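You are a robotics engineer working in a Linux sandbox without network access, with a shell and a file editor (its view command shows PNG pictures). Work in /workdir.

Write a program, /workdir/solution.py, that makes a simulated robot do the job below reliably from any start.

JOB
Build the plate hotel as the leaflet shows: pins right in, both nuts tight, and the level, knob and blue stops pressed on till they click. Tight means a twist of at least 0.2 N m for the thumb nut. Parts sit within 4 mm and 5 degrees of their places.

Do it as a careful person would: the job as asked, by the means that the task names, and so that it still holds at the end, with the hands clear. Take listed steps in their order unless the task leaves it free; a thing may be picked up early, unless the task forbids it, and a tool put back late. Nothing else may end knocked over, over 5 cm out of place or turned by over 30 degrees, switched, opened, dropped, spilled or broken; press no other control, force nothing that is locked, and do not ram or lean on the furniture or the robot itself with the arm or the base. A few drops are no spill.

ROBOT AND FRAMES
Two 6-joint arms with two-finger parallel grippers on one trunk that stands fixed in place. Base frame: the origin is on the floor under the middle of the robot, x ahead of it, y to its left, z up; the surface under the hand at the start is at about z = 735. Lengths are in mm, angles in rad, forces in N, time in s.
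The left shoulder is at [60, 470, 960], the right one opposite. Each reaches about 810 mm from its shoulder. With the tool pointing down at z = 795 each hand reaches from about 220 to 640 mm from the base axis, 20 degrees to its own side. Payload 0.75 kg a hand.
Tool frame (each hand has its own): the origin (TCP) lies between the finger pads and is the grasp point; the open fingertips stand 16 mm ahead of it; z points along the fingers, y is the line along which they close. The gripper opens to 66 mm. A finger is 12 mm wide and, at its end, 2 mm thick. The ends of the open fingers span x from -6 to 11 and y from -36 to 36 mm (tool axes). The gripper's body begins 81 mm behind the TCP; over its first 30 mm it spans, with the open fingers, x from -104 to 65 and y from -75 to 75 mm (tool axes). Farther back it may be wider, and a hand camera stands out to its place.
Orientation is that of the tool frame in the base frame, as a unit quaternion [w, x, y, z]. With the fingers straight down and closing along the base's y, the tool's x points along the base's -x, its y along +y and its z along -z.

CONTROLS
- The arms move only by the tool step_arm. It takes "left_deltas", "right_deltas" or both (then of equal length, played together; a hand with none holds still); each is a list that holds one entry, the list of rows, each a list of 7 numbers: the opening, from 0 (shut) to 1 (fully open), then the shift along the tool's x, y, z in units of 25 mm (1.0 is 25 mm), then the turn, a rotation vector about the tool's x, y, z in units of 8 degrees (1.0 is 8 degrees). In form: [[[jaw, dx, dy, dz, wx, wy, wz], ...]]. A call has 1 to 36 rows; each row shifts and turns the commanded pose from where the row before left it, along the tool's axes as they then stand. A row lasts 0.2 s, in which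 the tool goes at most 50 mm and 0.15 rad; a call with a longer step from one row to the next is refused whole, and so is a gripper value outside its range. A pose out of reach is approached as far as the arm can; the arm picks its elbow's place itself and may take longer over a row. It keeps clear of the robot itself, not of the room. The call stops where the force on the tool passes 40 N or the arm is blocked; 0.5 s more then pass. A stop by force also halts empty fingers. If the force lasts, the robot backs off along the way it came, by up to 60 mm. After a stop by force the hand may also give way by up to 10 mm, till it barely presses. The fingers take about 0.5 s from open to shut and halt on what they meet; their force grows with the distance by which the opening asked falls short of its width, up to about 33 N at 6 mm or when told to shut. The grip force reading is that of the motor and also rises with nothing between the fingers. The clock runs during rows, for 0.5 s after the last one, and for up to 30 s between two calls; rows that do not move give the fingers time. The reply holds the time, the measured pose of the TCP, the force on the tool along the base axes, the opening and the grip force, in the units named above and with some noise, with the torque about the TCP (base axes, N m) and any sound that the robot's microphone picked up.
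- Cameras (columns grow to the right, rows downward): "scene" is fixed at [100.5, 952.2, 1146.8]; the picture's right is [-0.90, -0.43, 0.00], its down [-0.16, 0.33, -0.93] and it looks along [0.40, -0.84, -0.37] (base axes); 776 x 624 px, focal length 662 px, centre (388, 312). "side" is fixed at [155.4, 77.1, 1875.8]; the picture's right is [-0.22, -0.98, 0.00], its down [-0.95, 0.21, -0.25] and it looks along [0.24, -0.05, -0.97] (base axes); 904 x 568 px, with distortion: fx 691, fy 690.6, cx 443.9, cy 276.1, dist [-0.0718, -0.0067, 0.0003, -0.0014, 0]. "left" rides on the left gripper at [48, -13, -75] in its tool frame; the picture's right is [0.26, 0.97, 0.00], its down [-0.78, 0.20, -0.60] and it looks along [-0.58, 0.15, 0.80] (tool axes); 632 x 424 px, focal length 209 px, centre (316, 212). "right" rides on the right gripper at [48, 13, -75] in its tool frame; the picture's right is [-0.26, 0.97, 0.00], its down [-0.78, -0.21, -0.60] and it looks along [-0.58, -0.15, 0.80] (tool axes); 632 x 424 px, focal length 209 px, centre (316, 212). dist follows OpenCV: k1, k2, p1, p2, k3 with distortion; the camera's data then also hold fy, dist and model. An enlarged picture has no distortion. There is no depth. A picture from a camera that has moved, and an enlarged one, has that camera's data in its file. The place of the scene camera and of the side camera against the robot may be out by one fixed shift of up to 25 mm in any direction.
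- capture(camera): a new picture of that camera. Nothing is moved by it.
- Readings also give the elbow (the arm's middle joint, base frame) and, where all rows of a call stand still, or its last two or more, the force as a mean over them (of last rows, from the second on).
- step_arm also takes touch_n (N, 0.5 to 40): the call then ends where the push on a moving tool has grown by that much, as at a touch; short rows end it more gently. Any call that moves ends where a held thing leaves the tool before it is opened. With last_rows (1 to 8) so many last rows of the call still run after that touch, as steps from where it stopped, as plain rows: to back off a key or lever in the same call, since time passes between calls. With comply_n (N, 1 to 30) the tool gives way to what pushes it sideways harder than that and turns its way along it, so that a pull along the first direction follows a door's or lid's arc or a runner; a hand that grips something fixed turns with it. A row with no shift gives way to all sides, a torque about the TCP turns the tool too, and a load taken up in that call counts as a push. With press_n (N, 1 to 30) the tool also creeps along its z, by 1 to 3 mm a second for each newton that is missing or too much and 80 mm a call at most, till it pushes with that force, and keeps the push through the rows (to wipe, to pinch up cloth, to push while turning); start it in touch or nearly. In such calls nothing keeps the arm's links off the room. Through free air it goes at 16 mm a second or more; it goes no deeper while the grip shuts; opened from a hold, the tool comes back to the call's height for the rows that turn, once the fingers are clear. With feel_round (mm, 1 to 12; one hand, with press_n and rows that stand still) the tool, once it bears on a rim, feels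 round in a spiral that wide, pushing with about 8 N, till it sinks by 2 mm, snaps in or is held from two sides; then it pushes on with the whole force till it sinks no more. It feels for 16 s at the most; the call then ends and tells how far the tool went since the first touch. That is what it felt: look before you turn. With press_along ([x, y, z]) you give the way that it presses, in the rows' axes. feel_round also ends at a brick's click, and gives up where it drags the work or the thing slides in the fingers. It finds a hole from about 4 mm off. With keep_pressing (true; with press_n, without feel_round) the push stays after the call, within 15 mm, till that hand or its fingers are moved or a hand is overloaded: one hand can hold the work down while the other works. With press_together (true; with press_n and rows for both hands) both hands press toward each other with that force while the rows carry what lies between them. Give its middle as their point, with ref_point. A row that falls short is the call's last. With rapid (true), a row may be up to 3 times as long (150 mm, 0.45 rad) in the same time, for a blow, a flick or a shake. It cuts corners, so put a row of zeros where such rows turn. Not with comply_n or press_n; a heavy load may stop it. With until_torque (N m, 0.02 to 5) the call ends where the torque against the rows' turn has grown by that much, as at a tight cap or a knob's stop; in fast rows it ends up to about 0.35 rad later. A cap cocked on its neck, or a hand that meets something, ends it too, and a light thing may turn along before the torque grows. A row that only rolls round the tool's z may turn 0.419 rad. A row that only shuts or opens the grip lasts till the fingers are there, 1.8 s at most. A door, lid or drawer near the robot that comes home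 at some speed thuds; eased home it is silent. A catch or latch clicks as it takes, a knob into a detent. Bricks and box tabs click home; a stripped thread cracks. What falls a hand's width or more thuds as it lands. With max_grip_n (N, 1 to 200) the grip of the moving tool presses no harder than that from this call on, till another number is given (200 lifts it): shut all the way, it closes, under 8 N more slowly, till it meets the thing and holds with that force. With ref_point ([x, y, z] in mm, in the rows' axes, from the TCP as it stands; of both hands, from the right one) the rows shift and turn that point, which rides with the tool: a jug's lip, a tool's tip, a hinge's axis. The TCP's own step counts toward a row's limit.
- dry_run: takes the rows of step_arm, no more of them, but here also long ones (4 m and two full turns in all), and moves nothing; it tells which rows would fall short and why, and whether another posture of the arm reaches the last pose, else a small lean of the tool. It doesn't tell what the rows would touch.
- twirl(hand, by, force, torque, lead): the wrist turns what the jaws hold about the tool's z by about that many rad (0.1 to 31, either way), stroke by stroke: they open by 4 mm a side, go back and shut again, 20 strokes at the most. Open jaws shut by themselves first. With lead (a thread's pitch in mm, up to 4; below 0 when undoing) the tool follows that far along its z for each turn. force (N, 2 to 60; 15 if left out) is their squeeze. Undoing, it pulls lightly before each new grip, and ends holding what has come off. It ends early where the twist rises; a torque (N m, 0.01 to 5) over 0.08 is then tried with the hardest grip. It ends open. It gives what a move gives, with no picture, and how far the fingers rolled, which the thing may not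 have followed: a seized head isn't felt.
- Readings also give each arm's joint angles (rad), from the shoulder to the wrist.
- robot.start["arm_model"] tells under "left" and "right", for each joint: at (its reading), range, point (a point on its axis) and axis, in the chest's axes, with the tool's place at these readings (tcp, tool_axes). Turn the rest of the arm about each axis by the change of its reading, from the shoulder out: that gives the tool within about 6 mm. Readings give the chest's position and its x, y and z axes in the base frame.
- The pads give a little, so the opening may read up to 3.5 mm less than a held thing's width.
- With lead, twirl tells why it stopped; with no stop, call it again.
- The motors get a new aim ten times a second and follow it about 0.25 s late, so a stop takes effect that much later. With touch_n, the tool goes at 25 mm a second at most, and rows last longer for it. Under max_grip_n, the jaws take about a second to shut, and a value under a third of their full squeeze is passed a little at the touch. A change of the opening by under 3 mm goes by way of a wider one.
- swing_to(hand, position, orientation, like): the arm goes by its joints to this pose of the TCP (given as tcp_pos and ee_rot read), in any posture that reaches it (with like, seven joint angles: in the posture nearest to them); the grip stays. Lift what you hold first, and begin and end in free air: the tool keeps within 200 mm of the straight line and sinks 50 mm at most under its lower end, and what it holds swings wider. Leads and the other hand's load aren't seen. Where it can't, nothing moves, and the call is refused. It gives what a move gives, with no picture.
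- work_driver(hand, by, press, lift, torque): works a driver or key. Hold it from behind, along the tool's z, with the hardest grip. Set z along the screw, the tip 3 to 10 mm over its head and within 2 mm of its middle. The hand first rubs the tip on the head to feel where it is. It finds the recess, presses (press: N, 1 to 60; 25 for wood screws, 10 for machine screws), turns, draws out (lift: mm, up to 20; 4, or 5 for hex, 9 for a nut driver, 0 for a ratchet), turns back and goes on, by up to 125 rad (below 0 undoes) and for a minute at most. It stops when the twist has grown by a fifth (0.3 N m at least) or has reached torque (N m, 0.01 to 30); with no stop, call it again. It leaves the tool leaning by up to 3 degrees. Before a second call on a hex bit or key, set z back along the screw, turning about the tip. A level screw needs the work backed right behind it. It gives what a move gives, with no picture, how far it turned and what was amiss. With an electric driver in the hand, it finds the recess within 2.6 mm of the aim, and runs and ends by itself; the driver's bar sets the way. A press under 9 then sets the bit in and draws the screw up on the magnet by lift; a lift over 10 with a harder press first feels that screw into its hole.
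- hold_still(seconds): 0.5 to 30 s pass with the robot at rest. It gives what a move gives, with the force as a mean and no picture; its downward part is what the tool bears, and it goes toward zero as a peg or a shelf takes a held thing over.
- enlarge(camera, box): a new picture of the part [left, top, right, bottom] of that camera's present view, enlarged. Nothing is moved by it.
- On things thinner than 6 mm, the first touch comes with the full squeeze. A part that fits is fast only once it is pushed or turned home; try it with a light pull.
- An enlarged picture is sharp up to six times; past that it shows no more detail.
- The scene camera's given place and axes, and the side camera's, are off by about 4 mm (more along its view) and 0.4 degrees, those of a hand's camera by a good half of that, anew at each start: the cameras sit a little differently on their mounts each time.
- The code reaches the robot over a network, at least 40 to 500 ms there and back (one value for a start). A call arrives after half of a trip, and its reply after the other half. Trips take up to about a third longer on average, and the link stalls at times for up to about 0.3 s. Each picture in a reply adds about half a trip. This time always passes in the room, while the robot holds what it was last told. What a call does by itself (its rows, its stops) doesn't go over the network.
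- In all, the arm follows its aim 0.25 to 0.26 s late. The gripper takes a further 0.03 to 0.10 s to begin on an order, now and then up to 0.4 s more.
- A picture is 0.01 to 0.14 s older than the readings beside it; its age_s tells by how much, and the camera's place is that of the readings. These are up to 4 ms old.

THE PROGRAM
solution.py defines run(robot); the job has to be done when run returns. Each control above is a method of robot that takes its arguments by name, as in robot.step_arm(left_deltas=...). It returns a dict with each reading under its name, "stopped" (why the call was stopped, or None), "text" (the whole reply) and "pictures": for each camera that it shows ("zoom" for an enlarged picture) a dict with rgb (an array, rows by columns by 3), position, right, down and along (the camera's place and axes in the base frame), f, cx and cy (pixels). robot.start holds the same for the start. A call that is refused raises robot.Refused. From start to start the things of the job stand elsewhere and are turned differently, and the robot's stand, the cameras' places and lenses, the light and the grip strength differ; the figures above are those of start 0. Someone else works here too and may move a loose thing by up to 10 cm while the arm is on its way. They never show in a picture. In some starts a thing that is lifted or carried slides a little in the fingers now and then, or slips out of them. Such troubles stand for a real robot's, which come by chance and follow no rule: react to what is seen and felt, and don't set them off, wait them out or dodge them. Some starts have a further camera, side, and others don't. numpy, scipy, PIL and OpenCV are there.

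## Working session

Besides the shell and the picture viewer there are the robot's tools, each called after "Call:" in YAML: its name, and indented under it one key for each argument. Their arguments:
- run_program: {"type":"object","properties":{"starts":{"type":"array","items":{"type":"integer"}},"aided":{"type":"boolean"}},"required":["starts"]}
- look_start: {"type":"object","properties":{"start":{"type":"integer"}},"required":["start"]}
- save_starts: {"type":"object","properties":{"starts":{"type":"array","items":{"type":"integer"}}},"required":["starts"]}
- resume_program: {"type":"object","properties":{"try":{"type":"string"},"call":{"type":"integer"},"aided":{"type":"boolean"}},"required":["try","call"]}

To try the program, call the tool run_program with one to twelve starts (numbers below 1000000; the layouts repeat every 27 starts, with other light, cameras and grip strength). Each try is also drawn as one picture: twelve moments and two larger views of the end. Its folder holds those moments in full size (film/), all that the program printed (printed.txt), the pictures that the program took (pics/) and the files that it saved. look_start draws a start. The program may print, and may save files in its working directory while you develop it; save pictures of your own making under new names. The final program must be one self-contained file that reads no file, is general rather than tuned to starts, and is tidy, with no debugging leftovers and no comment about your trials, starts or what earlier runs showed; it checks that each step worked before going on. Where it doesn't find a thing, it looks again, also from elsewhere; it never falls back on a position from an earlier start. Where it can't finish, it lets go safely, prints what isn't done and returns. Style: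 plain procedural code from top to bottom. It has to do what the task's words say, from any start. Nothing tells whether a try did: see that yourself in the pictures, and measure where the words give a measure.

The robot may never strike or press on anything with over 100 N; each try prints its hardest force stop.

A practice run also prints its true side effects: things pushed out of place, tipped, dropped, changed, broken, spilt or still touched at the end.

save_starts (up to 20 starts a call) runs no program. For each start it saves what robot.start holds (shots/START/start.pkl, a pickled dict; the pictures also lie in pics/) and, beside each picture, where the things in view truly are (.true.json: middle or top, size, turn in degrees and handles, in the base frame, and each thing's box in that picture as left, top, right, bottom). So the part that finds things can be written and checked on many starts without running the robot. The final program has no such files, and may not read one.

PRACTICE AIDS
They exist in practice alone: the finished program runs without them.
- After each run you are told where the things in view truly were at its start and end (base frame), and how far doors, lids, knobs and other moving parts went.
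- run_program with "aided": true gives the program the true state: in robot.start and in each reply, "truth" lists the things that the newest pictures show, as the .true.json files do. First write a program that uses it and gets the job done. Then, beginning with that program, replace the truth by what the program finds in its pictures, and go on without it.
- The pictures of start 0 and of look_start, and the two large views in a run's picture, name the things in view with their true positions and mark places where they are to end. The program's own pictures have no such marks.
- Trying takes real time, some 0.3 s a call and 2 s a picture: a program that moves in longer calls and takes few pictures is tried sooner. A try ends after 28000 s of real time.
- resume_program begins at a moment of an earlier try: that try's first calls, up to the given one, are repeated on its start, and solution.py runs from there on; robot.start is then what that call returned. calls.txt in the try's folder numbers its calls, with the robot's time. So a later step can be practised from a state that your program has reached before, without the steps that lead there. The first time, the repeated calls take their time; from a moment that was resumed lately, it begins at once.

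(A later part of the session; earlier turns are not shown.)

```bash
cd /workdir && cat src/f_arm.py src/g_plan.py
```

```text
# ---------------------------------------------------------------- the arms
# q holds the six joint angles as the motors read them. The soft joints trail their command
# by a sag and by the friction band, so the command runs that much ahead of the path.

UPPER_ARM, FOREARM, WRIST, BEND, OPEN = 305.85, 300.0, 199.75, 0.19596, 66.0
LOWEST = np.array([-2.9, -1.7, 0.5, -2.9, 0.22, -2.9])
HIGHEST = np.array([2.9, 1.2, 2.9, 2.9, 2.1, 2.9])
STIFFNESS = np.array([72, 240, 210, 30, 130, 9]) * 1e3
WANDER = np.array([1.0, 1.0, 1.0, 2.5, 2.0, 2.5]) / 1e3


def link_poses(arm, q):
    s = arm.side
    upper = pose(rot_z(s * q[0]) @ rot_y(q[1] + BEND), (60, -470 * s, 960))
    fore = upper @ pose(rot_y(q[2] - BEND), (0, 0, UPPER_ARM))
    wrist = fore @ pose(rot_z(s * q[3]) @ rot_y(q[4]) @ rot_z(s * q[5]), (0, 0, FOREARM))
    return upper, fore, wrist @ shift(0, 0, WRIST)


def tool_pose(arm, q):
    return link_poses(arm, q)[2]


def jacobian(arm, q):
    """The tool's twist, in its own frame, for a turn of each joint."""
    upper, fore, tool = [inv(tool_pose(arm, q)) @ T for T in link_poses(arm, q)]
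    s = arm.side
    axes = np.array([s * upper[:3, :3] @ rot_y(-q[1] - BEND) @ EZ, upper[:3, 1], fore[:3, 1], s * fore[:3, 2],
                     rot_z(-s * q[5]) @ EY, s * EZ])
    points = np.array([upper[:3, 3], upper[:3, 3], fore[:3, 3]] + [-WRIST * EZ] * 3)
    return np.c_[np.cross(points, axes), axes].T


def joints_for(arm, T):
    """The motor angles that truly bring the tool to T, or None."""
    s, T = arm.side, inv(place(arm.parent)) @ T @ inv(arm.tool.local)
    wrist = T[:3, 3] - WRIST * T[:3, 2] - (60, -470 * s, 960)
    fold = (wrist @ wrist - UPPER_ARM ** 2 - FOREARM ** 2) / (2 * UPPER_ARM * FOREARM)
    if abs(fold) > 1:
        return None
    heading, elbow = np.arctan2(wrist[1], wrist[0]), np.arccos(fold)
    pitch = np.arctan2(norm(wrist[:2]), wrist[2]) - np.arctan2(FOREARM * sin(elbow), UPPER_ARM + FOREARM * fold)
    M = (rot_z(heading) @ rot_y(pitch + elbow)).T @ T[:3, :3]
    q = np.array([s * heading, pitch - BEND, elbow + BEND, s * np.arctan2(M[1, 2], M[0, 2]),
                  np.arccos(np.clip(M[2, 2], -1, 1)), s * np.arctan2(M[2, 1], -M[2, 0])]) - arm.offsets
    return q if (q > LOWEST).all() and (q < HIGHEST).all() else None


def true_pose(arm, q):
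    return place(arm.parent) @ tool_pose(arm, q + arm.offsets) @ arm.tool.local


def set_joints(arm, q):
    """Takes in new motor angles. What the offsets do not explain fades as the arm moves."""
    step = twist_of(inv(tool_pose(arm, arm.q)) @ tool_pose(arm, q))
    kept = np.exp(-norm(step[:3]) / 200 - norm(step[3:]) / 0.8)
    arm.q, arm.basis, arm.local = q, jacobian(arm, q + arm.offsets), tool_pose(arm, q + arm.offsets)
    arm.tool.local = blend(np.eye(4), arm.tool.local, kept)
    noise = (arm.basis * WANDER ** 2) @ arm.basis.T + np.diag([0.2] * 3 + [0] * 3)
    loosen(arm.tool, (1 - kept ** 2) * noise, kept)


def read_joints(arm, reply):
    """The joint readings, refined by the finer reading of the tool's position."""
    q = np.delete(reply[arm.name + "_joint angles"], 2)
    miss = apply(inv(tool_pose(arm, q)), reply[arm.name + "_tcp_pos"])
    J = jacobian(arm, q)[:3]
    return q + J.T @ np.linalg.solve(J @ J.T + 100 * np.eye(3), miss)


def take_reply(reply):
    for arm in room.arms:
        if arm.name + "_tcp_pos" in reply:
            set_joints(arm, read_joints(arm, reply))
            arm.width = float(reply[arm.name + "_grip_width"])
    room.heard += reply["text"].partition("heard:")[2].partition("\n")[0]
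    return reply


def sag_and_band(q):
    """By how much the command has to lead the joints to bear the arm's weight, and to overcome friction."""
    load = 8.1 * sin(q[1] + BEND) + 4.8 * sin(q[1] + q[2])
    return np.array([[0, -2.3 * load, -7.5, 0, 0, 0], [1.9, 4 + abs(load), 5, 3, 2, 2.5]]) / 1e3


def stand_easy(arm):
    """Takes it that the command just bears the arm where it is."""
    arm.goal, arm.strain, arm.aim = arm.q, np.zeros(6), arm.q + sag_and_band(arm.q)[0]


def add_arm(name, stand, start):
    base = add_node(stand, np.eye(4), [1.5, 1.5, 1.5, 0.002, 0.002, 0.002])
    arm = add_node(base, np.eye(4), [0.015, 0.02, 0.025, 0.05, 0.06, 0.06], name=name, offsets=np.zeros(6),
                   side=-1 if name == "left" else 1, width=OPEN, jaw=OPEN)
    arm.q = read_joints(arm, start)
    stand_easy(arm)
    arm.tool = add_node(arm, np.eye(4), [0.8, 0.8, 0.5, 0.003, 0.003, 0.003])
    arm.mount = inv(tool_pose(arm, arm.q)) @ make_picture(start["pictures"][name]).pose
    arm.camera = add_node(arm.tool, arm.mount, [2.5, 2.5, 2.5, 0.005, 0.005, 0.005])
    set_joints(arm, arm.q)
    return arm


def steps_between(arm, a, b, length, angle):
    """Joint angles from a (left out) to b, in steps that move the tool no more than that."""
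    count = 1
    while True:
        path = [a + (b - a) * k / count for k in range(count + 1)]
        poses = [tool_pose(arm, q) for q in path]
        moves = np.array([twist_of(inv(A) @ B) for A, B in zip(poses, poses[1:])])
        excess = max(norm(moves[:, :3], axis=1).max() / length, norm(moves[:, 3:], axis=1).max() / angle)
        if excess <= 1:
            return path[1:]
        count = int(count * excess) + 1


def play(moves, **options):
    """Plays pairs of an arm and its commanded joint angles. Returns False if the robot stopped the move."""
    for first in range(0, len(moves[0][1]), 36):
        rows, before = {}, [arm.aim for arm in room.arms]
        for arm, aims in moves:
            for q in aims[first:first + 36]:
                step = twist_of(inv(tool_pose(arm, arm.aim)) @ tool_pose(arm, q))
                row = [float(v) for v in (arm.jaw / OPEN, *step[:3] / 25, *step[3:] / radians(8))]
                rows.setdefault(arm.name + "_deltas", [[]])[0].append(row)
                arm.aim = q
        try:
            reply = take_reply(room.robot.step_arm(**rows, **options))
        except room.robot.Refused:
            room.arms[0].aim, room.arms[1].aim = before
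            return False
        if reply["stopped"] or "out of reach" in reply["text"]:
            for arm, _ in moves:
                stand_easy(arm)
            return False
    return True


def command(arm, aims, **options):
    return play([(arm, [q for a, b in zip([arm.aim] + aims, aims) for q in steps_between(arm, a, b, 48, 0.147)])],
                **options)


def aims_for(arm, path):
    """The commanded joint angles that take the arm along the path."""
    aims = []
    for q in path:
        moving = np.abs(q - arm.goal) > 4e-4
        arm.goal, arm.strain = np.where(moving, q, arm.goal), np.where(moving, np.sign(q - arm.goal), arm.strain)
        sag, band = sag_and_band(arm.goal)
        aims.append(arm.goal + sag + band * arm.strain)
    return aims + aims[-1:]


def bear_on(arm, path, **options):
    """Commands the path of joint angles, even if something holds the tool back."""
    return command(arm, aims_for(arm, path), **options)


def follow(arm, path):
    """Moves through free air along the path of joint angles."""
    sag, band = sag_and_band(arm.q)
    arm.goal, arm.strain = arm.q, np.clip((arm.aim - arm.q - sag) / band, -1, 1)
    done = bear_on(arm, path)
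    sag, band = sag_and_band(arm.q)
    arm.goal, arm.aim = arm.q, arm.q + sag + band * arm.strain
    return done


def press(arm, wrench, rows=3):
    """Pushes with this force and torque (N and N mm, in the tool's frame) from where the tool is."""
    spring = jacobian(arm, arm.q).T @ wrench / STIFFNESS
    sag, band = sag_and_band(arm.q)
    arm.goal, arm.strain = arm.q + spring, np.tanh(spring / band)
    aims = [arm.aim + (arm.goal + sag + band * arm.strain - arm.aim) * (k + 1) / rows for k in range(rows)]
    return command(arm, aims + aims[-1:])


def relax(arm):
    """Takes all push off the tool, which stays where it is."""
    press(arm, np.zeros(6), 1)


def set_jaw(arm, width, rows=1):
    arm.jaw = float(np.clip(width, 0, OPEN))
    command(arm, [arm.aim] * rows)
# ---------------------------------------------------------------- keeping clear
# A body is a pair of a shape and its pose in the room.

LIFTS = [(0, 0), (0.12, 0), (0.25, 0), (0.2, 0.4), (0.4, 0.2), (0.55, 0.5)]
GATES = [(-80, 0, 10), (-80, 70, 10), (-80, 150, 10), (-80, 150, -50), (0, 140, 10), (-140, 60, -40),
         (-140, 150, -100), (-70, 220, -110)]


def skin_of(shape):
    """Points along the shape's edges, thinned out for distance checks."""
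    if not hasattr(shape, "skin"):
        points = np.vstack(shape.corners + [shape.all_samples[:, :3]])
        cell = np.clip(norm(shape.hi - shape.lo) / 40, 3, 12)
        shape.skin = points[np.unique(points // cell, axis=0, return_index=True)[1]]
    return shape.skin


def gather(bodies):
    """Prepares bodies for many distance checks."""
    poses = np.array([T for _, T in bodies]).reshape(-1, 4, 4)
    return Record(bodies=bodies, back=inv(poses), lo=np.array([s.lo for s, _ in bodies]).reshape(-1, 3),
                  hi=np.array([s.hi for s, _ in bodies]).reshape(-1, 3))


def reach_into(shape, points, limit):
    points = points[((points > shape.lo - limit) & (points < shape.hi + limit)).all(1)]
    return min(limit, depth_outside(shape, points).min()) if len(points) else limit


def gap(bodies, obstacles, limit):
    """The least distance of the bodies from the gathered obstacles, if that is under limit."""
    for shape, T in bodies:
        M = obstacles.back @ T
        middle = M[:, :3, :3] @ middle_of(shape) + M[:, :3, 3]
        half = np.abs(M[:, :3, :3]) @ (shape.hi - shape.lo) / 2 + limit
        for i in np.flatnonzero(((middle + half > obstacles.lo) & (middle - half < obstacles.hi)).all(1)):
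            other = obstacles.bodies[i][0]
            limit = reach_into(other, apply(M[i], skin_of(shape)), limit)
            limit = reach_into(shape, apply(inv(M[i]), skin_of(other)), limit)
            if limit <= 0:
                return limit
    return limit


def height_of(bodies):
    return min((skin_of(shape) @ T[2, :3]).min() + T[2, 3] for shape, T in bodies) - TABLE


def finger_bodies(T, width):
    return [(FINGERS[s], T @ shift(0, s * width / 2, 0)) for s in BOTH]


def arm_bodies(arm, q, width):
    """The fingers, the hand and the two limbs."""
    base = place(arm.parent)
    upper, fore, tool = link_poses(arm, q + arm.offsets)
    T = base @ tool @ arm.tool.local
    return finger_bodies(T, width) + [(HAND, T), (LIMB, base @ fore), (LIMB, base @ upper)]


def other_arm(arm):
    return room.arms[arm is room.arms[0]]


def load_of(arm):
    return [t for t in room.things if rides_on(t, arm.tool)]


def surroundings(arm, without=()):
    """The bodies that this arm has to keep clear of."""
    other = other_arm(arm)
    return ([body_of(t) for t in room.things
             if not any(rides_on(t, node) for node in (arm.tool, *without))]
            + arm_bodies(other, other.q, other.width))


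def moving_bodies(arm, q, width):
    T = true_pose(arm, q) @ inv(place(arm.tool))
    return arm_bodies(arm, q, width)[:4] + [(t.shape, T @ place(t)) for t in load_of(arm)]


def clearance(arm, q, width, obstacles, limit):
    bodies = moving_bodies(arm, q, width)
    return gap(bodies, obstacles, min(limit, height_of(bodies)))


def way_is_clear(arm, stops, obstacles, margin):
    """Whether the way through these joint angles keeps the margin, which narrows toward its ends."""
    width = max(arm.jaw, arm.width)
    path = [q for a, b in zip(stops, stops[1:]) for q in steps_between(arm, a, b, 14, 0.09)]
    spare = [clearance(arm, q, width, obstacles, margin) for q in (stops[0], stops[-1])]
    for k in sorted(range(len(path)), key=lambda k: k * 0.618034 % 1):
        needed = min(margin, spare[0] - 1 + 1.5 * k, spare[1] - 1 + 1.5 * (len(path) - 1 - k))
        if clearance(arm, path[k], width, obstacles, margin) < needed:
            return False
    return True


def raised(q, amounts):
    """q with the shoulder raised and the elbow folded by these angles."""
    return np.clip(q + [0, -amounts[0] - amounts[1] / 2, amounts[1], 0, 0, 0], LOWEST, HIGHEST)


def drop_risk(arm, a, b):
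    """How bad it would be if the load fell between these joint angles: from high up, onto the foot or behind it."""
    points = [true_pose(arm, q)[:3, 3] for q in steps_between(arm, a, b, 40, 0.135)]
    x, y, z = apply(inv(place(things_of("foot")[0])), points).T
    return (0.5 + z / 120 + ramp(np.abs(x), 210, 130) * (2 * ramp(y, -170, -100) + 3 * ramp(y, 0, 70))).sum()


def ways_with_load(arm, goal):
    """Pairs of joint angles to pass through; first those that keep the load low and come to the goal from the front."""
    firsts = [np.r_[raised(arm.q, lift)[:3], q[3:]] for lift in LIFTS[:4] for q in (arm.q, goal)]
    lasts = [joints_for(arm, shift(x, -arm.side * y, z) @ true_pose(arm, goal)) for x, y, z in GATES]
    lasts = [q for q in lasts if q is not None and np.abs(q - goal).max() < 1] + [raised(goal, lift) for lift in LIFTS]
    before, after = [drop_risk(arm, arm.q, q) for q in firsts], [drop_risk(arm, q, goal) for q in lasts]
    ways = [(a + drop_risk(arm, first, last) + b, first, last)
            for (a, first), (b, last) in itertools.product(zip(before, firsts), zip(after, lasts))]
    return [way[1:] for way in sorted(ways, key=lambda way: way[0])]


def find_way(arm, goal):
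    """Joint angles to pass through on the way to goal, or None."""
    obstacles, chance = gather(surroundings(arm)), np.random.RandomState(0)
    lifts = sorted(itertools.product(LIFTS, LIFTS), key=np.sum) + list(chance.uniform((-0.1, -0.4), (0.7, 1), (60, 2, 2)))
    ways = ways_with_load(arm, goal) if load_of(arm) and things_of("foot") else []
    ways += [(raised(arm.q, first), raised(goal, last)) for first, last in lifts]
    for margin, way in itertools.product((24, 12), ways):
        if way_is_clear(arm, [arm.q, *way, goal], obstacles, margin):
            return [arm.q, *way, goal]
    return None


def eased(arm, stops):
    """A path through the stops that starts and ends slowly."""
    fine = np.array([stops[0]] + [q for a, b in zip(stops, stops[1:]) for q in steps_between(arm, a, b, 6, 0.02)])
    moves = np.array([twist_of(inv(tool_pose(arm, a)) @ tool_pose(arm, b)) for a, b in zip(fine, fine[1:])])
    cost = np.r_[0, np.cumsum(np.maximum(norm(moves[:, :3], axis=1) / 40, norm(moves[:, 3:], axis=1) / 0.135) + 1e-9)]
    count = int(cost[-1] + 2.5)
    pace = np.minimum(np.minimum(np.arange(count) + 1, count - np.arange(count) - 0.4), 2.5)
    return list(np.array([np.interp(np.cumsum(pace) / pace.sum() * cost[-1], cost, j) for j in fine.T]).T)


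def travel(arm, goal):
    stops = find_way(arm, goal)
    return stops is not None and follow(arm, eased(arm, stops))


def line_to(arm, T, step=8, start=None):
    """Joint angles that take the tool straight to T, or None."""
    start = place(arm.tool) if start is None else start
    move = twist_of(inv(start) @ T)
    count = int(max(norm(move[:3]) / step, norm(move[3:]) / 0.1)) + 1
    path = [joints_for(arm, blend(start, T, (k + 1) / count)) for k in range(count)]
    if any(q is None for q in path) or np.abs(np.diff([path[0]] + path, axis=0)).max() > 0.8:
        return None
    return path


def glide(arm, T, step=8):
    path = line_to(arm, T, step)
    return path is not None and follow(arm, path)


def park(arm):
    goal = np.array([-0.25, -0.6, 1.9, 0, 1.3, 0])
    if np.abs(arm.q - goal)[:3].max() > 0.1:
        travel(arm, np.r_[goal[:5], arm.q[5]])


def awkwardness(q):
    """A cost for postures near the arm's limits or a straight wrist."""
    near = np.minimum(q - LOWEST, HIGHEST - q)
    return np.square(np.maximum(1 - near / [0.3, 0.2, 0.35, 0.3, 0.35, 0.3], 0)).sum() + 0.1 * abs(q[3])
```

```bash
cd /workdir && cat src/h_look.py src/i_find.py
```

```text
# ---------------------------------------------------------------- looking

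def shoot(arm, part=None):
    """A picture from the hand's camera, or an enlarged part of it."""
    if part is None:
        picture = make_picture(room.robot.capture(camera=arm.name)["pictures"][arm.name])
    else:
        picture = make_picture(room.robot.enlarge(camera=arm.name, box=[int(v) for v in part])["pictures"]["zoom"])
    miss = twist_of(inv(tool_pose(arm, arm.q)) @ picture.pose @ inv(arm.mount))
    J = jacobian(arm, arm.q) * np.array([1, 1, 1, 600, 600, 600])[:, None]
    set_joints(arm, arm.q + J.T @ np.linalg.solve(J @ J.T + 100 * np.eye(6), miss * [1, 1, 1, 600, 600, 600]))
    return picture


def frame_round(arm, points, margin):
    """The part of the camera's view that holds these points and a margin in mm."""
    X = apply(inv(place(arm.camera)), points)
    X = X[in_picture(arm.lens, X, -60)]
    if not len(X):
        return None
    uv, slack = project(arm.lens, X), margin * arm.lens.f / X[:, 2:]
    lo, hi = np.maximum((uv - slack).min(0), 0), np.minimum((uv + slack).max(0), arm.lens.size)
    half = arm.lens.size * np.clip(((hi - lo) / arm.lens.size).max(), 0.2, 1) / 2
    middle = np.clip((lo + hi) / 2, half, arm.lens.size - half)
    return None if half[0] > 0.42 * arm.lens.size[0] else [*(middle - half), *(middle + half)]


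def blockers_for(arm, thing, camera):
    """What may hide the thing from the arm's camera, as seen from there."""
    other, back = other_arm(arm), inv(camera)
    tool = camera @ inv(arm.camera.local)
    carried = tool @ inv(place(arm.tool))
    found = [(shape, back @ T, 0.8) for shape, T in finger_bodies(tool, arm.width)]
    found += [(shape, back @ T, 8) for shape, T in arm_bodies(other, other.q, other.width)]
    return found + [(t.shape, back @ (carried if rides_on(t, arm.tool) else np.eye(4)) @ place(t), 0.3)
                    for t in room.things if t is not thing and t.kind != "unseen"]


def fit_from_coarse(pictures, shape, start, Z, S, blockers, slack):
    """Fits in ever sharper pictures, as wide at first as the prior (Z, S) asks for, up to slack mm."""
    fit, bodies = Record(pose=start, cov=S, match=0.0, count=0, score=0.0, proof=0.0), [(shape, np.eye(4))]
    sharpest = max(p.f for p in pictures)
    for usable in [p for p in pictures if p.f < 0.4 * sharpest], pictures:
        edges = edges_in_view(usable, bodies, fit.pose, (), 12)
        if len(edges):
            picture = max(usable, key=lambda p: p.f)
            J = edge_geometry(picture, edges, fit.pose)[2]
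            doubt = 1.5 * np.sqrt(np.percentile(((J @ fit.cov) * J).sum(1), 80))
            first = np.clip(min(doubt, slack * np.median(norm(J[:, :3], axis=1))), 2.5, 14)
            fit = fit_pose(usable, bodies, fit.pose, S, blockers, np.geomspace(first, 1, 4 if first < 5 else 6), Z)
    return fit


def fit_noise(shape, Z, f):
    """What one fit can be off by, however many edges agree: most along the line of sight."""
    size, middle = norm(shape.hi - shape.lo), middle_of(shape)
    sight = Z[:3, :3].T @ apply(Z, middle)
    blur = 0.08 + 0.25 * norm(sight) / f
    noise = np.diag([blur ** 2] * 3 + [(2 * blur / size) ** 2] * 3)
    noise[:3, :3] += np.outer(sight, sight) * (1.5 * blur / size) ** 2
    return adjoint(shift(middle)) @ noise @ adjoint(shift(middle)).T


def fit_thing(arm, pictures, thing, slack=10, thorough=False):
    """Fits the thing to the pictures, near where it is believed to be."""
    shape, blockers = thing.shape, blockers_for(arm, thing, place(arm.camera))
    Z, H = relative(thing, arm.camera)
    S = H @ room.cov @ H.T + fit_noise(shape, Z, max(p.f for p in pictures))
    fit = fit_from_coarse(pictures, shape, Z, Z, S, blockers, slack)
    for _ in range(2 * thorough):
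        start = slide_to_fit(pictures[0], shape, fit.pose, blockers, S) if fit.match < 0.92 else fit.pose
        if np.abs(apply(start, [shape.lo, shape.hi]) - apply(fit.pose, [shape.lo, shape.hi])).max() < 1:
            break
        fit = max(fit, fit_from_coarse(pictures, shape, start, Z, S, blockers, 1.2), key=lambda fit: fit.score)
    fit.H, fit.S, fit.change = H, S, twist_of(inv(Z) @ fit.pose)
    fit.surprise = fit.change @ inv(S) @ fit.change
    return fit


def observe(arm, pictures, thing, least=0.55):
    """Whether the thing is where it is believed to be; if so, that is taken in. None if out of sight."""
    fit = fit_thing(arm, pictures, thing)
    if fit.count < 12:
        return None
    if fit.match < least or fit.surprise > 40:
        return False
    correct(fit.H, fit.S, fit.change, fit.cov)
    return True


def calibrate_camera(arm, picture):
    """Finds how the camera sits on the hand, from the fingers in its picture."""
    Z, H = relative(arm.tool, arm.camera)
    S = H @ room.cov @ H.T + np.diag(np.square([0.15, 0.15, 0.2, 0.001, 0.001, 0.001]))
    fit = fit_pose([picture], finger_bodies(np.eye(4), arm.width), Z, S, (), (10, 8, 6, 4, 3, 2, 1.4, 1.4))
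    if fit.match > 0.5:
        correct(H, S, twist_of(inv(Z) @ fit.pose), fit.cov)
    arm.lens = Record(f=picture.f, centre=picture.centre, size=picture.size)


def views_of(arm, point, distance, leans, across):
    """Joint angles that put the point into the clear half of the picture, the handiest first."""
    hold = inv(arm.camera.local @ pose(rot_x(0.45)) @ shift(0, 0, distance))
    found = []
    for lean, heading, roll in itertools.product(radians(leans), range(12), range(12)):
        ray = pose(rot_z(heading * pi / 6) @ rot_y(pi - lean) @ rot_z(roll * pi / 6), point)
        q = joints_for(arm, ray @ hold) if lean > 0 or heading == 0 else None
        if q is not None:
            askew = 0 if across is None else 1 - ray[:3, 0] @ across
            found.append((awkwardness(q) + 2 * lean + 0.15 * np.abs(q - arm.q).sum() + 6 * askew, q))
    return [q for _, q in sorted(found, key=lambda item: item[0])]


def shows_from(arm, q, thing):
    """Whether little hides the thing from the camera at these joint angles."""
    camera = true_pose(arm, q) @ arm.camera.local
    points = apply(inv(camera) @ place(thing), (skin_of(thing.shape) + middle_of(thing.shape)) / 2)
    return unhidden(points, blockers_for(arm, thing, camera)).mean() > 0.85


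def go_and_view(arm, point, distance, leans=(0, 15, 30, 45), across=None, thing=None):
    """Brings the camera to where it sees the point, and the thing if one is given.

    The picture's right is along across, if that is given. Empty fingers open, to hide less.
    """
    obstacles, arm.jaw = gather(surroundings(arm)), arm.jaw if load_of(arm) else OPEN
    for q in views_of(arm, point, distance, leans, across):
        if (clearance(arm, q, max(arm.jaw, arm.width), obstacles, 30) >= 30
                and (thing is None or shows_from(arm, q, thing)) and travel(arm, q)):
            return True
    return False


def look_over(arm, points, margin):
    """The camera's whole view and, if the points fill little of it, an enlargement of them."""
    part = frame_round(arm, points, margin)
    return [shoot(arm)] + ([] if part is None else [shoot(arm, part)])


def shoot_clear_half(arm):
    width, height = arm.lens.size
    return [shoot(arm, (left * width, 0, (left + 0.55) * width, 0.55 * height)) for left in (0, 0.45)]
# ---------------------------------------------------------------- finding things on the table

KIT = {"foot": 1, "leaflet": 1, "nest": 4, "upright": 2, "bar": 1, "target": 1,
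       "knob": 1, "level": 1, "pin": 2, "stop": 4, "post": 1, "nut": 2}
COLOURS = {"knob": "red", "level": "green", "pin": "yellow", "stop": "blue", "post": "dark", "nut": "dark"}
SEARCH = {"foot": ((0, 2 * pi), [0]), "leaflet": ((-2, -1.1), [0]), "bar": ((0, pi), [0]),
          **dict.fromkeys(("nest", "upright"), ((0, pi), [0, pi])),
          "pin": ((0, pi), [a + b for a in (0, pi) for b in (0, 0.4, -0.4)]),
          **dict.fromkeys(("post", "target"), ((0, pi), [0, 0.5, -0.5]))}
WHOLE_TABLE = 530, 0, 750


def table_points(arm, uv, height=TABLE):
    """Where the rays through these pixels meet a level plane; far away for those that miss it."""
    camera = place(arm.camera)
    rays = np.c_[(uv - arm.lens.centre) / arm.lens.f, np.ones(len(uv))] @ camera[:3, :3].T
    return camera[:3, 3] + rays * (camera[2, 3] - height) / np.maximum(-rays[:, 2:], 0.05)


def ground_under(points):
    """The height of the table, or of the foot's plate, below each of these points."""
    on_plate = [(np.abs(apply(inv(place(foot)), points)[:, :2]) < (165, 100)).all(1) for foot in things_of("foot")]
    return TABLE + 14 * sum(on_plate, np.zeros(len(points)))


def colour_classes(tone, bench):
    """How well each pixel fits each class of colour, judged against the blue of the table."""
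    red, green, blue = np.moveaxis(tone, 2, 0)
    light, warm, fresh = (red + green + blue) / 3, red - blue, green - (red + blue) / 2
    bluish = bench & (warm < np.percentile(warm[bench], 12) + 0.07)
    warm, fresh = warm - np.median(warm[bluish]), fresh - np.median(fresh[bluish])
    plain = (bench & (np.abs(warm) < 0.07)).astype(np.float32)
    total, weight = [cv2.blur(m, (121, 121)) for m in (plain * light, plain)]
    light = light - (total + 0.02 * np.median(light[bluish])) / (weight + 0.02)
    table = ramp(np.abs(warm), 0.17, 0.09) * ramp(light, 0.3, 0.15) * ramp(light, -0.9, -0.6)
    return dict(table=table, solid=1 - table, blue=ramp(warm, -0.1, -0.3),
                dark=ramp(light, -0.25, -0.55) * ramp(warm, 0, 0.12) * ramp(warm, 0.8, 0.6),
                red=ramp(warm, 0.5, 0.8) * ramp(fresh, -0.08, -0.2),
                green=ramp(warm, 0.15, 0.35) * ramp(fresh - 0.5 * warm, -0.17, -0.08) * ramp(fresh, 0.04, 0.12),
                yellow=ramp(warm, 0.4, 0.65) * ramp(fresh, -0.06, 0.04) * ramp(fresh - 0.5 * warm, -0.08, -0.17))


def ground_in_view(arm, height):
    """Masks of the camera's view: where the ground of this height could show, and which of that is the bench."""
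    camera, size = place(arm.camera), tuple(int(v) for v in arm.lens.size)
    uv = np.stack(np.meshgrid(np.arange(1.5, size[0], 4), np.arange(1.5, size[1], 4)), -1)
    points = table_points(arm, uv.reshape(-1, 2), height)
    free = unhidden(apply(inv(camera), points + 2 * EZ), blockers_for(arm, None, camera))
    free &= ground_under(points) == height
    bench = free & (np.abs(points[:, :2] - (530, 0)) < (360, 620)).all(1)
    return [cv2.resize(m.reshape(uv.shape[:2]).astype(np.uint8), size) for m in (free, bench)]


def edge_map(picture):
    slope = norm([cv2.Sobel(picture.tone, -1, dx, 1 - dx, scale=1 / 8) for dx in (0, 1)], axis=(0, 3))
    return cv2.dilate(ramp(slope, 0.02, 0.06), np.ones((5, 5)))


def colour_maps(arm, pictures):
    """The classes of colour and the edges over the camera's whole view.

    "free" marks where the table could show, and "bare" where it or the foot's plate should show no edge.
    """
    (free, bench), (plate, _) = ground_in_view(arm, TABLE), ground_in_view(arm, TABLE + 14)
    bare = cv2.erode(free, np.ones((5, 5))) | cv2.erode(plate, np.ones((5, 5)))
    maps = {"free": np.zeros(free.shape, np.float32)}
    for picture in pictures:
        scale = arm.lens.f / picture.f
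        M = np.c_[np.eye(2) * scale, arm.lens.centre - picture.centre * scale]
        tone, edge = [cv2.warpAffine(image, M, free.shape[::-1], flags=cv2.INTER_NEAREST)
                      for image in (picture.tone, edge_map(picture))]
        shown = tone[..., 0] > 0
        if bench[shown].sum() > 500:
            for name, image in dict(colour_classes(tone, shown & (bench > 0)), edge=edge, free=free, bare=bare).items():
                maps.setdefault(name, 0 * maps["free"])[shown] = image[shown]
    return maps


def probes_of(thing, rest):
    """Pairs of a colour and points of a resting thing that show it: first inside it, then beside it."""
    kind, shape, back = thing.kind, thing.shape, inv(rest)
    large = kind in ("foot", "leaflet")
    margin, top = (7, 70) if large else (5, np.inf)
    points = np.random.RandomState(0).uniform(shape.lo - 2 * margin, shape.hi + 2 * margin, (20000, 3))
    depth, feet = depth_outside(shape, points), apply(back, apply(rest, points) * (1, 1, 0))
    covered = sight_blocked(shape, apply(back, 1e4 * EZ), feet, 0.8 * margin).any(1)
    rim = np.minimum(points - shape.lo, shape.hi - points)[:, shape.hi - shape.lo > 100].min(1, initial=99)
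    points = apply(rest, points)
    low = (points[:, 2] > 0) & (points[:, 2] < top)
    inside = points[(depth < -1) & low & ((rim > 5) & (rim < 16) if large else True)]
    beside = points[(depth > margin) & (depth < 1.5 * margin) & low & ~covered]
    probes = [(COLOURS.get(kind, "solid"), inside[:40]), ("table", beside[:40])]
    return probes + [("dark", points[(depth < 0) & (points[:, 2] > 22)][:24])] * (kind == "foot")


def map_values(arm, image, points):
    """The image's values at rows of points in the room; zero outside it."""
    uv = project(arm.lens, apply(inv(place(arm.camera)), points)).astype(np.float32)
    return np.vstack([cv2.remap(image, uv[k:k + 30000], None, cv2.INTER_NEAREST) for k in range(0, len(uv), 30000)])


def likely_spots(arm, maps, probes, turns, near, count):
    """The places and turns on the table where the probes best fit the colours; near is (x, y, radius)."""
    colour, inside = probes[0]
    size = norm(inside[:, :2], axis=1).max()
    step = np.clip(size / 20, 2.5, 7)
    grid = np.stack(np.meshgrid(*[np.arange(c - near[2], c + near[2], step) for c in near[:2]], [TABLE]), -1)
    grid = grid.reshape(-1, 3)
    grid[:, 2] = ground_under(grid)
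    nearby = cv2.dilate(maps[colour] * maps["free"], np.ones((9, 9) if size > 60 else (1, 1)))
    grid = grid[(np.abs(grid[:, :2] - (530, 0)) < (360, 720)).all(1)
                & (map_values(arm, nearby, grid[:, None] + np.percentile(inside[:, 2], 25) * EZ)[:, 0] > 0.4)]
    if not len(grid):
        return []
    turns = np.arange(*turns, np.clip(2.2 * step / size, 0.07, 0.4))
    scores = np.ones((len(turns), len(grid)))
    for colour, points in probes:
        image = (maps[colour] - 0.6) * maps["free"]
        scores *= [1 + map_values(arm, image, grid[:, None] + points @ rot_z(a).T).mean(1) / 0.6 for a in turns]
    found = []
    while len(found) < count and scores.max() > 1.25:
        a, k = np.unravel_index(scores.argmax(), scores.shape)
        found.append(pose(rot_z(turns[a]), grid[k]))
        scores[:, norm(grid - grid[k], axis=1) < 20 + size / 3] = 0
    return found


def set_on_table(thing, T, doubt):
    """Believes the thing to rest at T, give or take doubt in mm and a hundredth of that in rad.

    One that has fallen may be propped up.
    """
    thing.parent, thing.local = None, T
    propped = [norm(thing.shape.hi - thing.shape.lo) / 20, 0.08, 0.08] if thing.fallen else [0.3, 0.003, 0.003]
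    level = [5, 0.04, 0.04] if thing.kind == "leaflet" else propped
    loosen(thing, spread_at(upright_frame(thing), [doubt, doubt, *level, doubt / 100]), 0)


def rate_guess(arm, pictures, maps, thing, spot, rest, probes):
    """Fits the thing as resting near the spot; the fit's merit is zero if it is not there."""
    kind, shape = thing.kind, thing.shape
    set_on_table(thing, spot @ rest, 30)
    fit = fit_thing(arm, pictures, thing, np.clip(norm(shape.hi) / 20, 3, 10))
    fit.guess, T = thing.local, thing.local @ twist_pose(fit.change)
    inside, beside = [apply(T @ inv(rest), points)[None] for _, points in probes[:2]]
    shown = map_values(arm, maps["free"], np.hstack([inside, inside, beside])).mean()
    filled = map_values(arm, maps[probes[0][0]], inside).mean()
    others = gather([body_of(t) for t in room.things if t.kind not in ("unseen", "stand") and not rides_on(t, thing)
                     and (kind, t.kind) != ("target", "holder")])
    least = 0.4 if thing.fallen else {"foot": 0.6, "leaflet": 0.6, "nest": 0.75, "upright": 0.75}.get(kind, 0.88)
    sound = (fit.match > 0.72 and fit.count > 15 and fit.surprise < 30 and filled > (0.25 if thing.fallen else 0.45 * shown)
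             and shown > least and gap([(shape, T)], others, 0) > -4)
    fit.merit = sound * (fit.proof if thing.fallen else fit.match ** 2 * fit.score)
    if room.verbose: print('   ',kind, spot[:3, 3], round(yaw_of(spot), 2), rest[2,:3].round(1), 'match',round(fit.match, 2), fit.count, round(fit.score), round(fit.proof,1), 'sur',round(fit.surprise, 1),'shown', round(shown, 2),'filled',round(filled,2),sound)
    return fit


def resting_guesses(arm, pictures, maps, thing, near):
    """Yields the best fit of the thing, as it is laid out on the table, for each likely spot."""
    rest = KINDS[thing.kind].rest
    probes = probes_of(thing, rest)
    turns, flips = SEARCH.get(thing.kind, ((0, 0.01), [0]))
    for spot in likely_spots(arm, maps, probes, turns, near, 3):
        yield max((rate_guess(arm, pictures, maps, thing, spot @ pose(rot_z(a)), rest, probes) for a in flips),
                  key=lambda fit: fit.merit)


def fallen_guesses(arm, pictures, maps, thing, near):
    """The fits of the thing in all ways that it may have fallen, the best first."""
    kind, maps, fits = KINDS[thing.kind], dict(maps, free=maps["bare"]), []
    for rest in [kind.rest] + kind.falls:
        edges = facing_edges(thing.shape, apply(inv(rest), 1e4 * EZ))
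        outline = apply(rest, edges[edges[:, 13] > 0, :3])
        probes = [probes_of(thing, rest)[0], ("edge", outline[np.linspace(0, len(outline) - 1, 60).astype(int)])]
        flips = 2 if np.ptp(outline) > 100 else 1 if len(kind.turns) == 24 and abs(rest[2, 2]) > 0.9 else 8
        for spot in likely_spots(arm, maps, probes, (0, 2 * pi if flips > 1 else 0.01), near, 3):
            fits += [rate_guess(arm, pictures, maps, thing, spot @ pose(rot_z(2 * pi * k / flips)), rest, probes)
                     for k in range(flips)]
    return sorted(fits, key=lambda fit: -fit.merit)


def find_in_view(arm, pictures, thing, near=WHOLE_TABLE):
    """Looks for a missing thing in these pictures."""
    maps = colour_maps(arm, pictures)
    guesses = fallen_guesses if thing.fallen else resting_guesses
    for fit in guesses(arm, pictures, maps, thing, near) if "table" in maps else ():
        if fit.merit > 0:
            set_on_table(thing, fit.guess, 30)
            correct(fit.H, fit.S, fit.change, fit.cov)
            room.missing.remove(thing)
            room.things.append(thing)
            return True
    return False


def lose(thing):
    thing.built = False
    room.things.remove(thing)
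    room.missing.append(thing)


def make_sure(arm, thing):
    """Finds a fallen thing anew from close by. False if it was a mistake."""
    middle, size = centre_of(thing), norm(thing.shape.hi - thing.shape.lo)
    if thing.fallen and any(go_and_view(arm, middle, distance + 0.7 * size, (30, 45, 60), thing=thing)
                            for distance in (110, 200)):
        pictures = look_over(arm, apply(place(thing), skin_of(thing.shape)), 15 + size / 6)
        lose(thing)
        return find_in_view(arm, pictures, thing, (*middle[:2], 20 + size / 2))
    return True


def study(arm, near=WHOLE_TABLE):
    """Follows up the known things in the camera's view and looks for the missing ones."""
    pictures = shoot_clear_half(arm)
    for thing in sorted(room.things, key=lambda t: -norm(t.shape.hi)):
        if thing.kind in KIT and thing.kind != "leaflet":
            observe(arm, pictures, thing, 0.65)
    found = []
    for kind in KIT:
        found += itertools.takewhile(lambda thing: find_in_view(arm, pictures, thing, near),
                                     [t for t in room.missing if t.kind == kind])
    for thing in found:
        make_sure(arm, thing)


SURVEY = [((480, 130), 430, (0, 15, 30), 0), ((330, 280), 420, (0, 15), 0), ((660, 280), 400, (0, 15, 30), 0),
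          ((470, 60), 300, (45,), 1), ((470, 60), 300, (45,), -1)]
SECOND_LOOKS = [((x, y), 330, (0, 15, 30), quarter) for quarter in (0, 2)
                for x, y in ((700, 480), (300, 480), (500, 450), (290, 80), (720, 100), (520, 200))]


def scan(arm, views, needed=None):
    """Studies the table from these views on the arm's side, all of them or while needed() holds."""
    for (x, y), distance, leans, quarter in views:
        if needed is None or needed():
            across = rot_z(arm.side * quarter * pi / 2) @ EY
            if go_and_view(arm, (x, -arm.side * y, TABLE), distance, leans, across):
                study(arm)


def look_for(kinds):
    """Searches the table for the missing things of these kinds."""
    def needed():
        return any(t.kind in kinds for t in room.missing)
    for views, arm in itertools.product((SECOND_LOOKS[:6], SURVEY[:3] + SECOND_LOOKS[6:]), room.arms[::-1]):
        if needed():
            park(other_arm(arm))
            scan(arm, views, needed)
    return not needed()


def survey():
    """Finds the kit and, from seeing it in many postures, the arms' offsets."""
    unseen = add_thing("unseen", None, np.eye(4))
    for arm in room.arms:
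        park(other_arm(arm))
        scan(arm, SURVEY)
    look_for(KIT)
    room.things.remove(unseen)
    mark_bench()


def mark_bench():
    """Takes the ground that the kit covers as safe to put things on."""
    points = np.vstack([apply(place(t), skin_of(t.shape)) for t in room.things if t.kind in KIT] + [[450, 0, 0]])
    room.bench = points[:, :2].min(0), points[:, :2].max(0)
```

```bash
cd /workdir && cat src/j_grip.py
```

```text
# ---------------------------------------------------------------- choosing a grip
# A seat says where a kind of part belongs in a parent. The part enters along the seat's way,
# by its depth, and waits for that at the stage.

BACK_OFF, SPARE, LOW_LEAN = 65, 14, radians(70)


def make_seat(kind, parent, at, depth, force, way=-EZ, aside=None):
    stage = -way * (depth + 28) if aside is None else aside - way * (depth + 8)
    return Record(kind=kind, parent=parent, local=shift(at), depth=depth, force=force, way=way, stage=stage)


def seat_pose(seat):
    return seat.local if seat.parent is None else place(seat.parent) @ seat.local


@functools.cache
def grips_of(kind, sort="fine"):
    """The tool's poses on the part, each with the width that it grips."""
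    found, rest, is_round = [], KINDS[kind].rest, len(KINDS[kind].turns) == 24
    for point, across, width in KINDS[kind].grips.get(sort, ()):
        for angle, flip in itertools.product(np.arange(1 if across[2] else 25 if is_round else 48) * pi / 24, BOTH):
            along, closing = turn(across * angle) @ (EX if across[2] else -EZ), flip * across
            R = np.c_[np.cross(closing, along), closing, along]
            grip = pose(R, point - R @ PAD)
            grip = grip if sort == "spare" else shift(rest[2, :3] * lift_for(rest @ grip, width, 0)) @ grip
            if (sort == "spare" or lean_of(rest @ grip) < LOW_LEAN) and gap(
                    finger_bodies(grip, width + 5) + [(HAND, grip)], gather([(KINDS[kind].shape, np.eye(4))]), 1) > 0:
                found.append((grip, width))
    return found


def lift_for(tool, width, ground):
    """By how much the tool has to be raised for its open fingertips to clear the ground."""
    lowest = tool[2] @ (3.05, 0, 15.7, 1) - np.abs(tool[2, :2]) @ (4.75, (width + SPARE) / 2 + 2)
    return max(0, ground + 2.5 - lowest)


def lean_of(T):
    return np.arccos(np.clip(-T[2, 2], -1, 1))


def reach_through(arm, poses):
    """The joint angles for these tool poses and their awkwardness, if they join up."""
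    path = []
    for T in poses:
        path.append(joints_for(arm, T))
        if path[-1] is None or np.abs(path[-1] - path[0]).max() > 1.1:
            return None
    return Record(poses=poses, path=path, cost=max(awkwardness(q) for q in path))


def pick_options(plan, part):
    """Ways to take the part by the plan's grip: tool poses for gripping, coming and lifting.

    The grip is raised as far as the ground asks for; for a thin part the fingertips then go down to it.
    A small fallen part may be gripped askew, since it turns between the fingers, and is drawn out backward.
    """
    found, T, ground = [], place(part), ground_under([centre_of(part)])[0]
    skews = (0, -0.4, 0.4) if part.fallen and len(KINDS[part.kind].turns) > 2 and not is_upright(part) else (0,)
    for symmetry, skew in itertools.product(KINDS[part.kind].turns, skews):
        square = T @ symmetry @ plan.grip
        lift = lift_for(square, plan.width, ground)
        if lean_of(square) < LOW_LEAN and lift < 9:
            pads = shift(apply(square, PAD))
            tool = pads @ pose(rot_z(skew), lift * EZ) @ inv(pads) @ square
            back = tool @ shift(0, 0, -BACK_OFF)
            option = reach_through(plan.arm, [tool, back, back if part.fallen else shift(0, 0, 45) @ tool])
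            if option:
                dip = shift(0, 0, -np.clip(lift - 4.5, 0, 2.5))
                option.symmetry, option.grip = symmetry, inv(T) @ dip @ tool
                option.squared = inv(T) @ dip @ shift(0, 0, lift) @ square
                option.cost += 0.6 * lean_of(tool) ** 2 + 0.25 * lift + 2 * abs(skew)
                found.append(option)
    return sorted(found, key=lambda option: option.cost)


def seat_options(arm, seat, grip):
    """Ways to seat a part by this grip: tool poses for seated, leaving and waiting at the stage."""
    found, goal = [], seat_pose(seat)
    least, most = (-LOW_LEAN, LOW_LEAN) if seat.parent is None else KINDS[seat.kind].tilts
    for symmetry in KINDS[seat.kind].turns:
        tool = goal @ symmetry @ grip
        if least <= np.copysign(lean_of(tool), tool[2, 0]) <= most:
            option = reach_through(arm, [tool, tool @ shift(0, 0, -50), shift(goal[:3, :3] @ seat.stage) @ tool])
            if option:
                option.symmetry = symmetry
                found.append(option)
    return sorted(found, key=lambda option: option.cost)


def crowding(arm, option, width, obstacles):
    """A cost for passing close to things, infinite if the hand would touch one, and for poses that have failed."""
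    q, cost = option.path, 0
    for angles in q[0], (q[0] + q[1]) / 2, q[1], q[2]:
        bodies = arm_bodies(arm, angles, min(width + SPARE, OPEN))
        tips, hand = gap(bodies[:2], obstacles, 9), gap(bodies[2:4], obstacles, min(20, height_of(bodies[2:4])))
        if tips < 2 or hand < 7 or height_of(bodies[:2]) < 2:
            return np.inf
        cost = max(cost, (9 - tips) / 5 + (20 - hand) / 12)
    misses = [twist_of(inv(T) @ option.poses[0]) for T in room.letdowns]
    return cost + sum(0.8 for miss in misses if norm(miss[:3]) < 15 and norm(miss[3:]) < 0.4)


def seen_near(arm, shape, T, point, blockers):
    """How many of the shape's edge samples near a point show; all as seen from the camera."""
    edges = edges_in_view([arm.lens], [(shape, np.eye(4))], T, blockers, 1)
    return (norm(apply(T, edges[:, :3]) - point, axis=1) < 35).sum()


def blindness(arm, seat, option, grip, width):
    """A cost for not seeing the seat and the part's leading end from the stage."""
    if seat.parent is None:
        return 0
    back, shape, goal = inv(option.poses[2] @ arm.camera.local), KINDS[seat.kind].shape, seat_pose(seat)
    fingers = [(s, back @ T, 0.8) for s, T in finger_bodies(option.poses[2], width)]
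    others = [(t.shape, back @ place(t), 0.3) for t in room.things if t.built and t is not seat.parent]
    part, tip = back @ option.poses[2] @ inv(grip), leading_end(seat.kind)
    counts = [seen_near(arm, shape, part, apply(part, tip), fingers),
              seen_near(arm, seat.parent.shape, back @ place(seat.parent),
                        apply(back @ goal, tip - seat.depth * seat.way), fingers + others + [(shape, part, 0.3)])]
    return sum(1.5 * np.exp(-count / 25) for count in counts)


def leading_end(kind):
    return np.array({"nest": (0, 83, 0), "pin": (0, 29, 0)}.get(kind, (0, 0, 0)), float)


def best_of(options, penalty):
    """The cheapest of options that are sorted by cost, once a penalty is added."""
    best = None
    for option in options:
        if best is not None and option.cost >= best.total - 0.15:
            break
        option.total = option.cost + penalty(option)
        if option.total < (np.inf if best is None else best.total):
            best = option
    return best


def all_but(parts):
    return gather([body_of(t) for t in room.things if t not in parts])


def bare_plans(kind, sort="fine"):
    return [Record(arm=arm, grip=grip, width=width, total=float(sort != "fine"))
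            for arm in room.arms for grip, width in grips_of(kind, sort)]


def is_upright(part):
    return not KINDS[part.kind].falls or place(part)[2, 2] > 0.7


def all_picks(part, obstacles, bound=np.inf):
    """Yields the ways to take the part by any grip."""
    plans = bare_plans(part.kind) + bare_plans(part.kind, "rough") + bare_plans(part.kind, "spare") * part.fallen
    return filter(None, (with_pick(plan, part, obstacles, bound) for plan in plans))


def with_pick(plan, part, obstacles, bound=np.inf):
    """The plan with the best way to take the part added, if the two cost less than bound."""
    options = [o for o in pick_options(plan, part) if plan.total + o.cost < bound]
    pick = best_of(options, lambda option: crowding(plan.arm, option, plan.width, obstacles))
    if pick and plan.total + pick.total < bound:
        return Record(**{**vars(plan), "part": part, "pick": pick, "total": plan.total + pick.total})
    return None


def with_put(plan, seat, obstacles, bound=np.inf):
    """The plan with the best way into the seat added, if the two cost less than bound."""
    options = [o for o in seat_options(plan.arm, seat, plan.grip) if plan.total + o.cost < bound]
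    put = best_of(options, lambda option: crowding(plan.arm, option, plan.width, obstacles))
    total = plan.total + put.total if put else np.inf
    if put and seat.parent is not None:
        far_side = plan.arm.side * (seat_pose(seat) - place(things_of("foot")[0]))[1, 3] > 35
        total += blindness(plan.arm, seat, put, plan.grip, plan.width) + 3.5 * far_side
    return Record(**{**vars(plan), "seat": seat, "put": put, "total": total}) if total < bound else None


def by_cost(plans):
    return sorted(filter(None, plans), key=lambda plan: plan.total)


def complete(halves, add, what, obstacles, bound=np.inf):
    """The cheapest plan under bound that add makes of one of the half plans, or None."""
    best = None
    for half in halves:
        if half.total < bound - 0.15:
            best = add(half, what, obstacles, bound) or best
            bound = best.total if best else bound
    return best


def free_spots(part):
    """Yields seats on the table with room around them, in a mixed order that starts near the part.

    A part that has tipped over may also be laid there nearly on its side, and the target flat.
    """
    kind, obstacles = KINDS[part.kind], all_but([part])
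    tipped = kind.falls if part.kind == "target" else [kind.rest, laid_down(part.shape, rot_y(radians(-97.5)))]
    lo, hi = np.maximum(room.bench[0], (205, -620)), np.minimum(room.bench[1], (800, 620))
    draws = room.chance.uniform((*lo, -pi, 0.2, 0), (*hi, pi, 1, 200), (4000, 5))
    draws = draws[np.argsort(norm(draws[:, :2] - centre_of(part)[:2], axis=1) * draws[:, 3] + draws[:, 4])]
    for (x, y, yaw, _, _), rest in zip(draws, itertools.cycle([kind.rest] if is_upright(part) else tipped)):
        spot = make_seat(part.kind, None, (0, 0, 0), 0, 0, -rest[2, :3])
        spot.local = pose(rot_z(yaw), (x, y, TABLE)) @ rest
        outline = apply(spot.local, skin_of(part.shape))[:, :2]
        if (outline > lo).all() and (outline < hi).all() and gap([(part.shape, spot.local)], obstacles, 15) >= 15:
            yield spot


def lying_at(part, spot):
    return Record(**{**vars(part), "local": spot.local, "fallen": False})


def plan_by_table(part, puts, bound):
    """The first of two moves by way of the table that end with one of puts and cost less than bound."""
    obstacles, best = all_but([part]), None
    picks = by_cost(all_picks(part, obstacles))
    for count, spot in enumerate(free_spots(part) if picks else ()):
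        if count > (40 if best else 120 if bound < np.inf else 700):
            break
        second = complete(puts, with_pick, lying_at(part, spot), obstacles, bound - picks[0].total)
        first = second and complete(picks, with_put, spot, obstacles, bound - second.total)
        if first:
            best, bound = first, first.total + second.total
            best.both = bound
    return best


def plan_next(parts, seats):
    """The best way to bring one of the parts into one of the seats, or first to a better spot; or None."""
    kind, obstacles = parts[0].kind, all_but(parts)
    plans = bare_plans(kind) + bare_plans(kind, "spare") * (kind == "target" and not is_upright(parts[0]))
    puts = by_cost(with_put(plan, seat, obstacles) for plan in plans for seat in seats)
    best = next(iter(by_cost(complete(puts, with_pick, part, all_but([part])) for part in parts)), None)
    if puts and not (kind == "target" and is_upright(parts[0])) and not (best and best.total < 4):
        bound = best.total - 1 if best else np.inf
        for part in sorted(parts, key=lambda part: puts[0].arm.side * centre_of(part)[1]):
            first = plan_by_table(part, puts, bound)
            best, bound = (first, first.both - 0.5) if first else (best, bound)
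    return best
```

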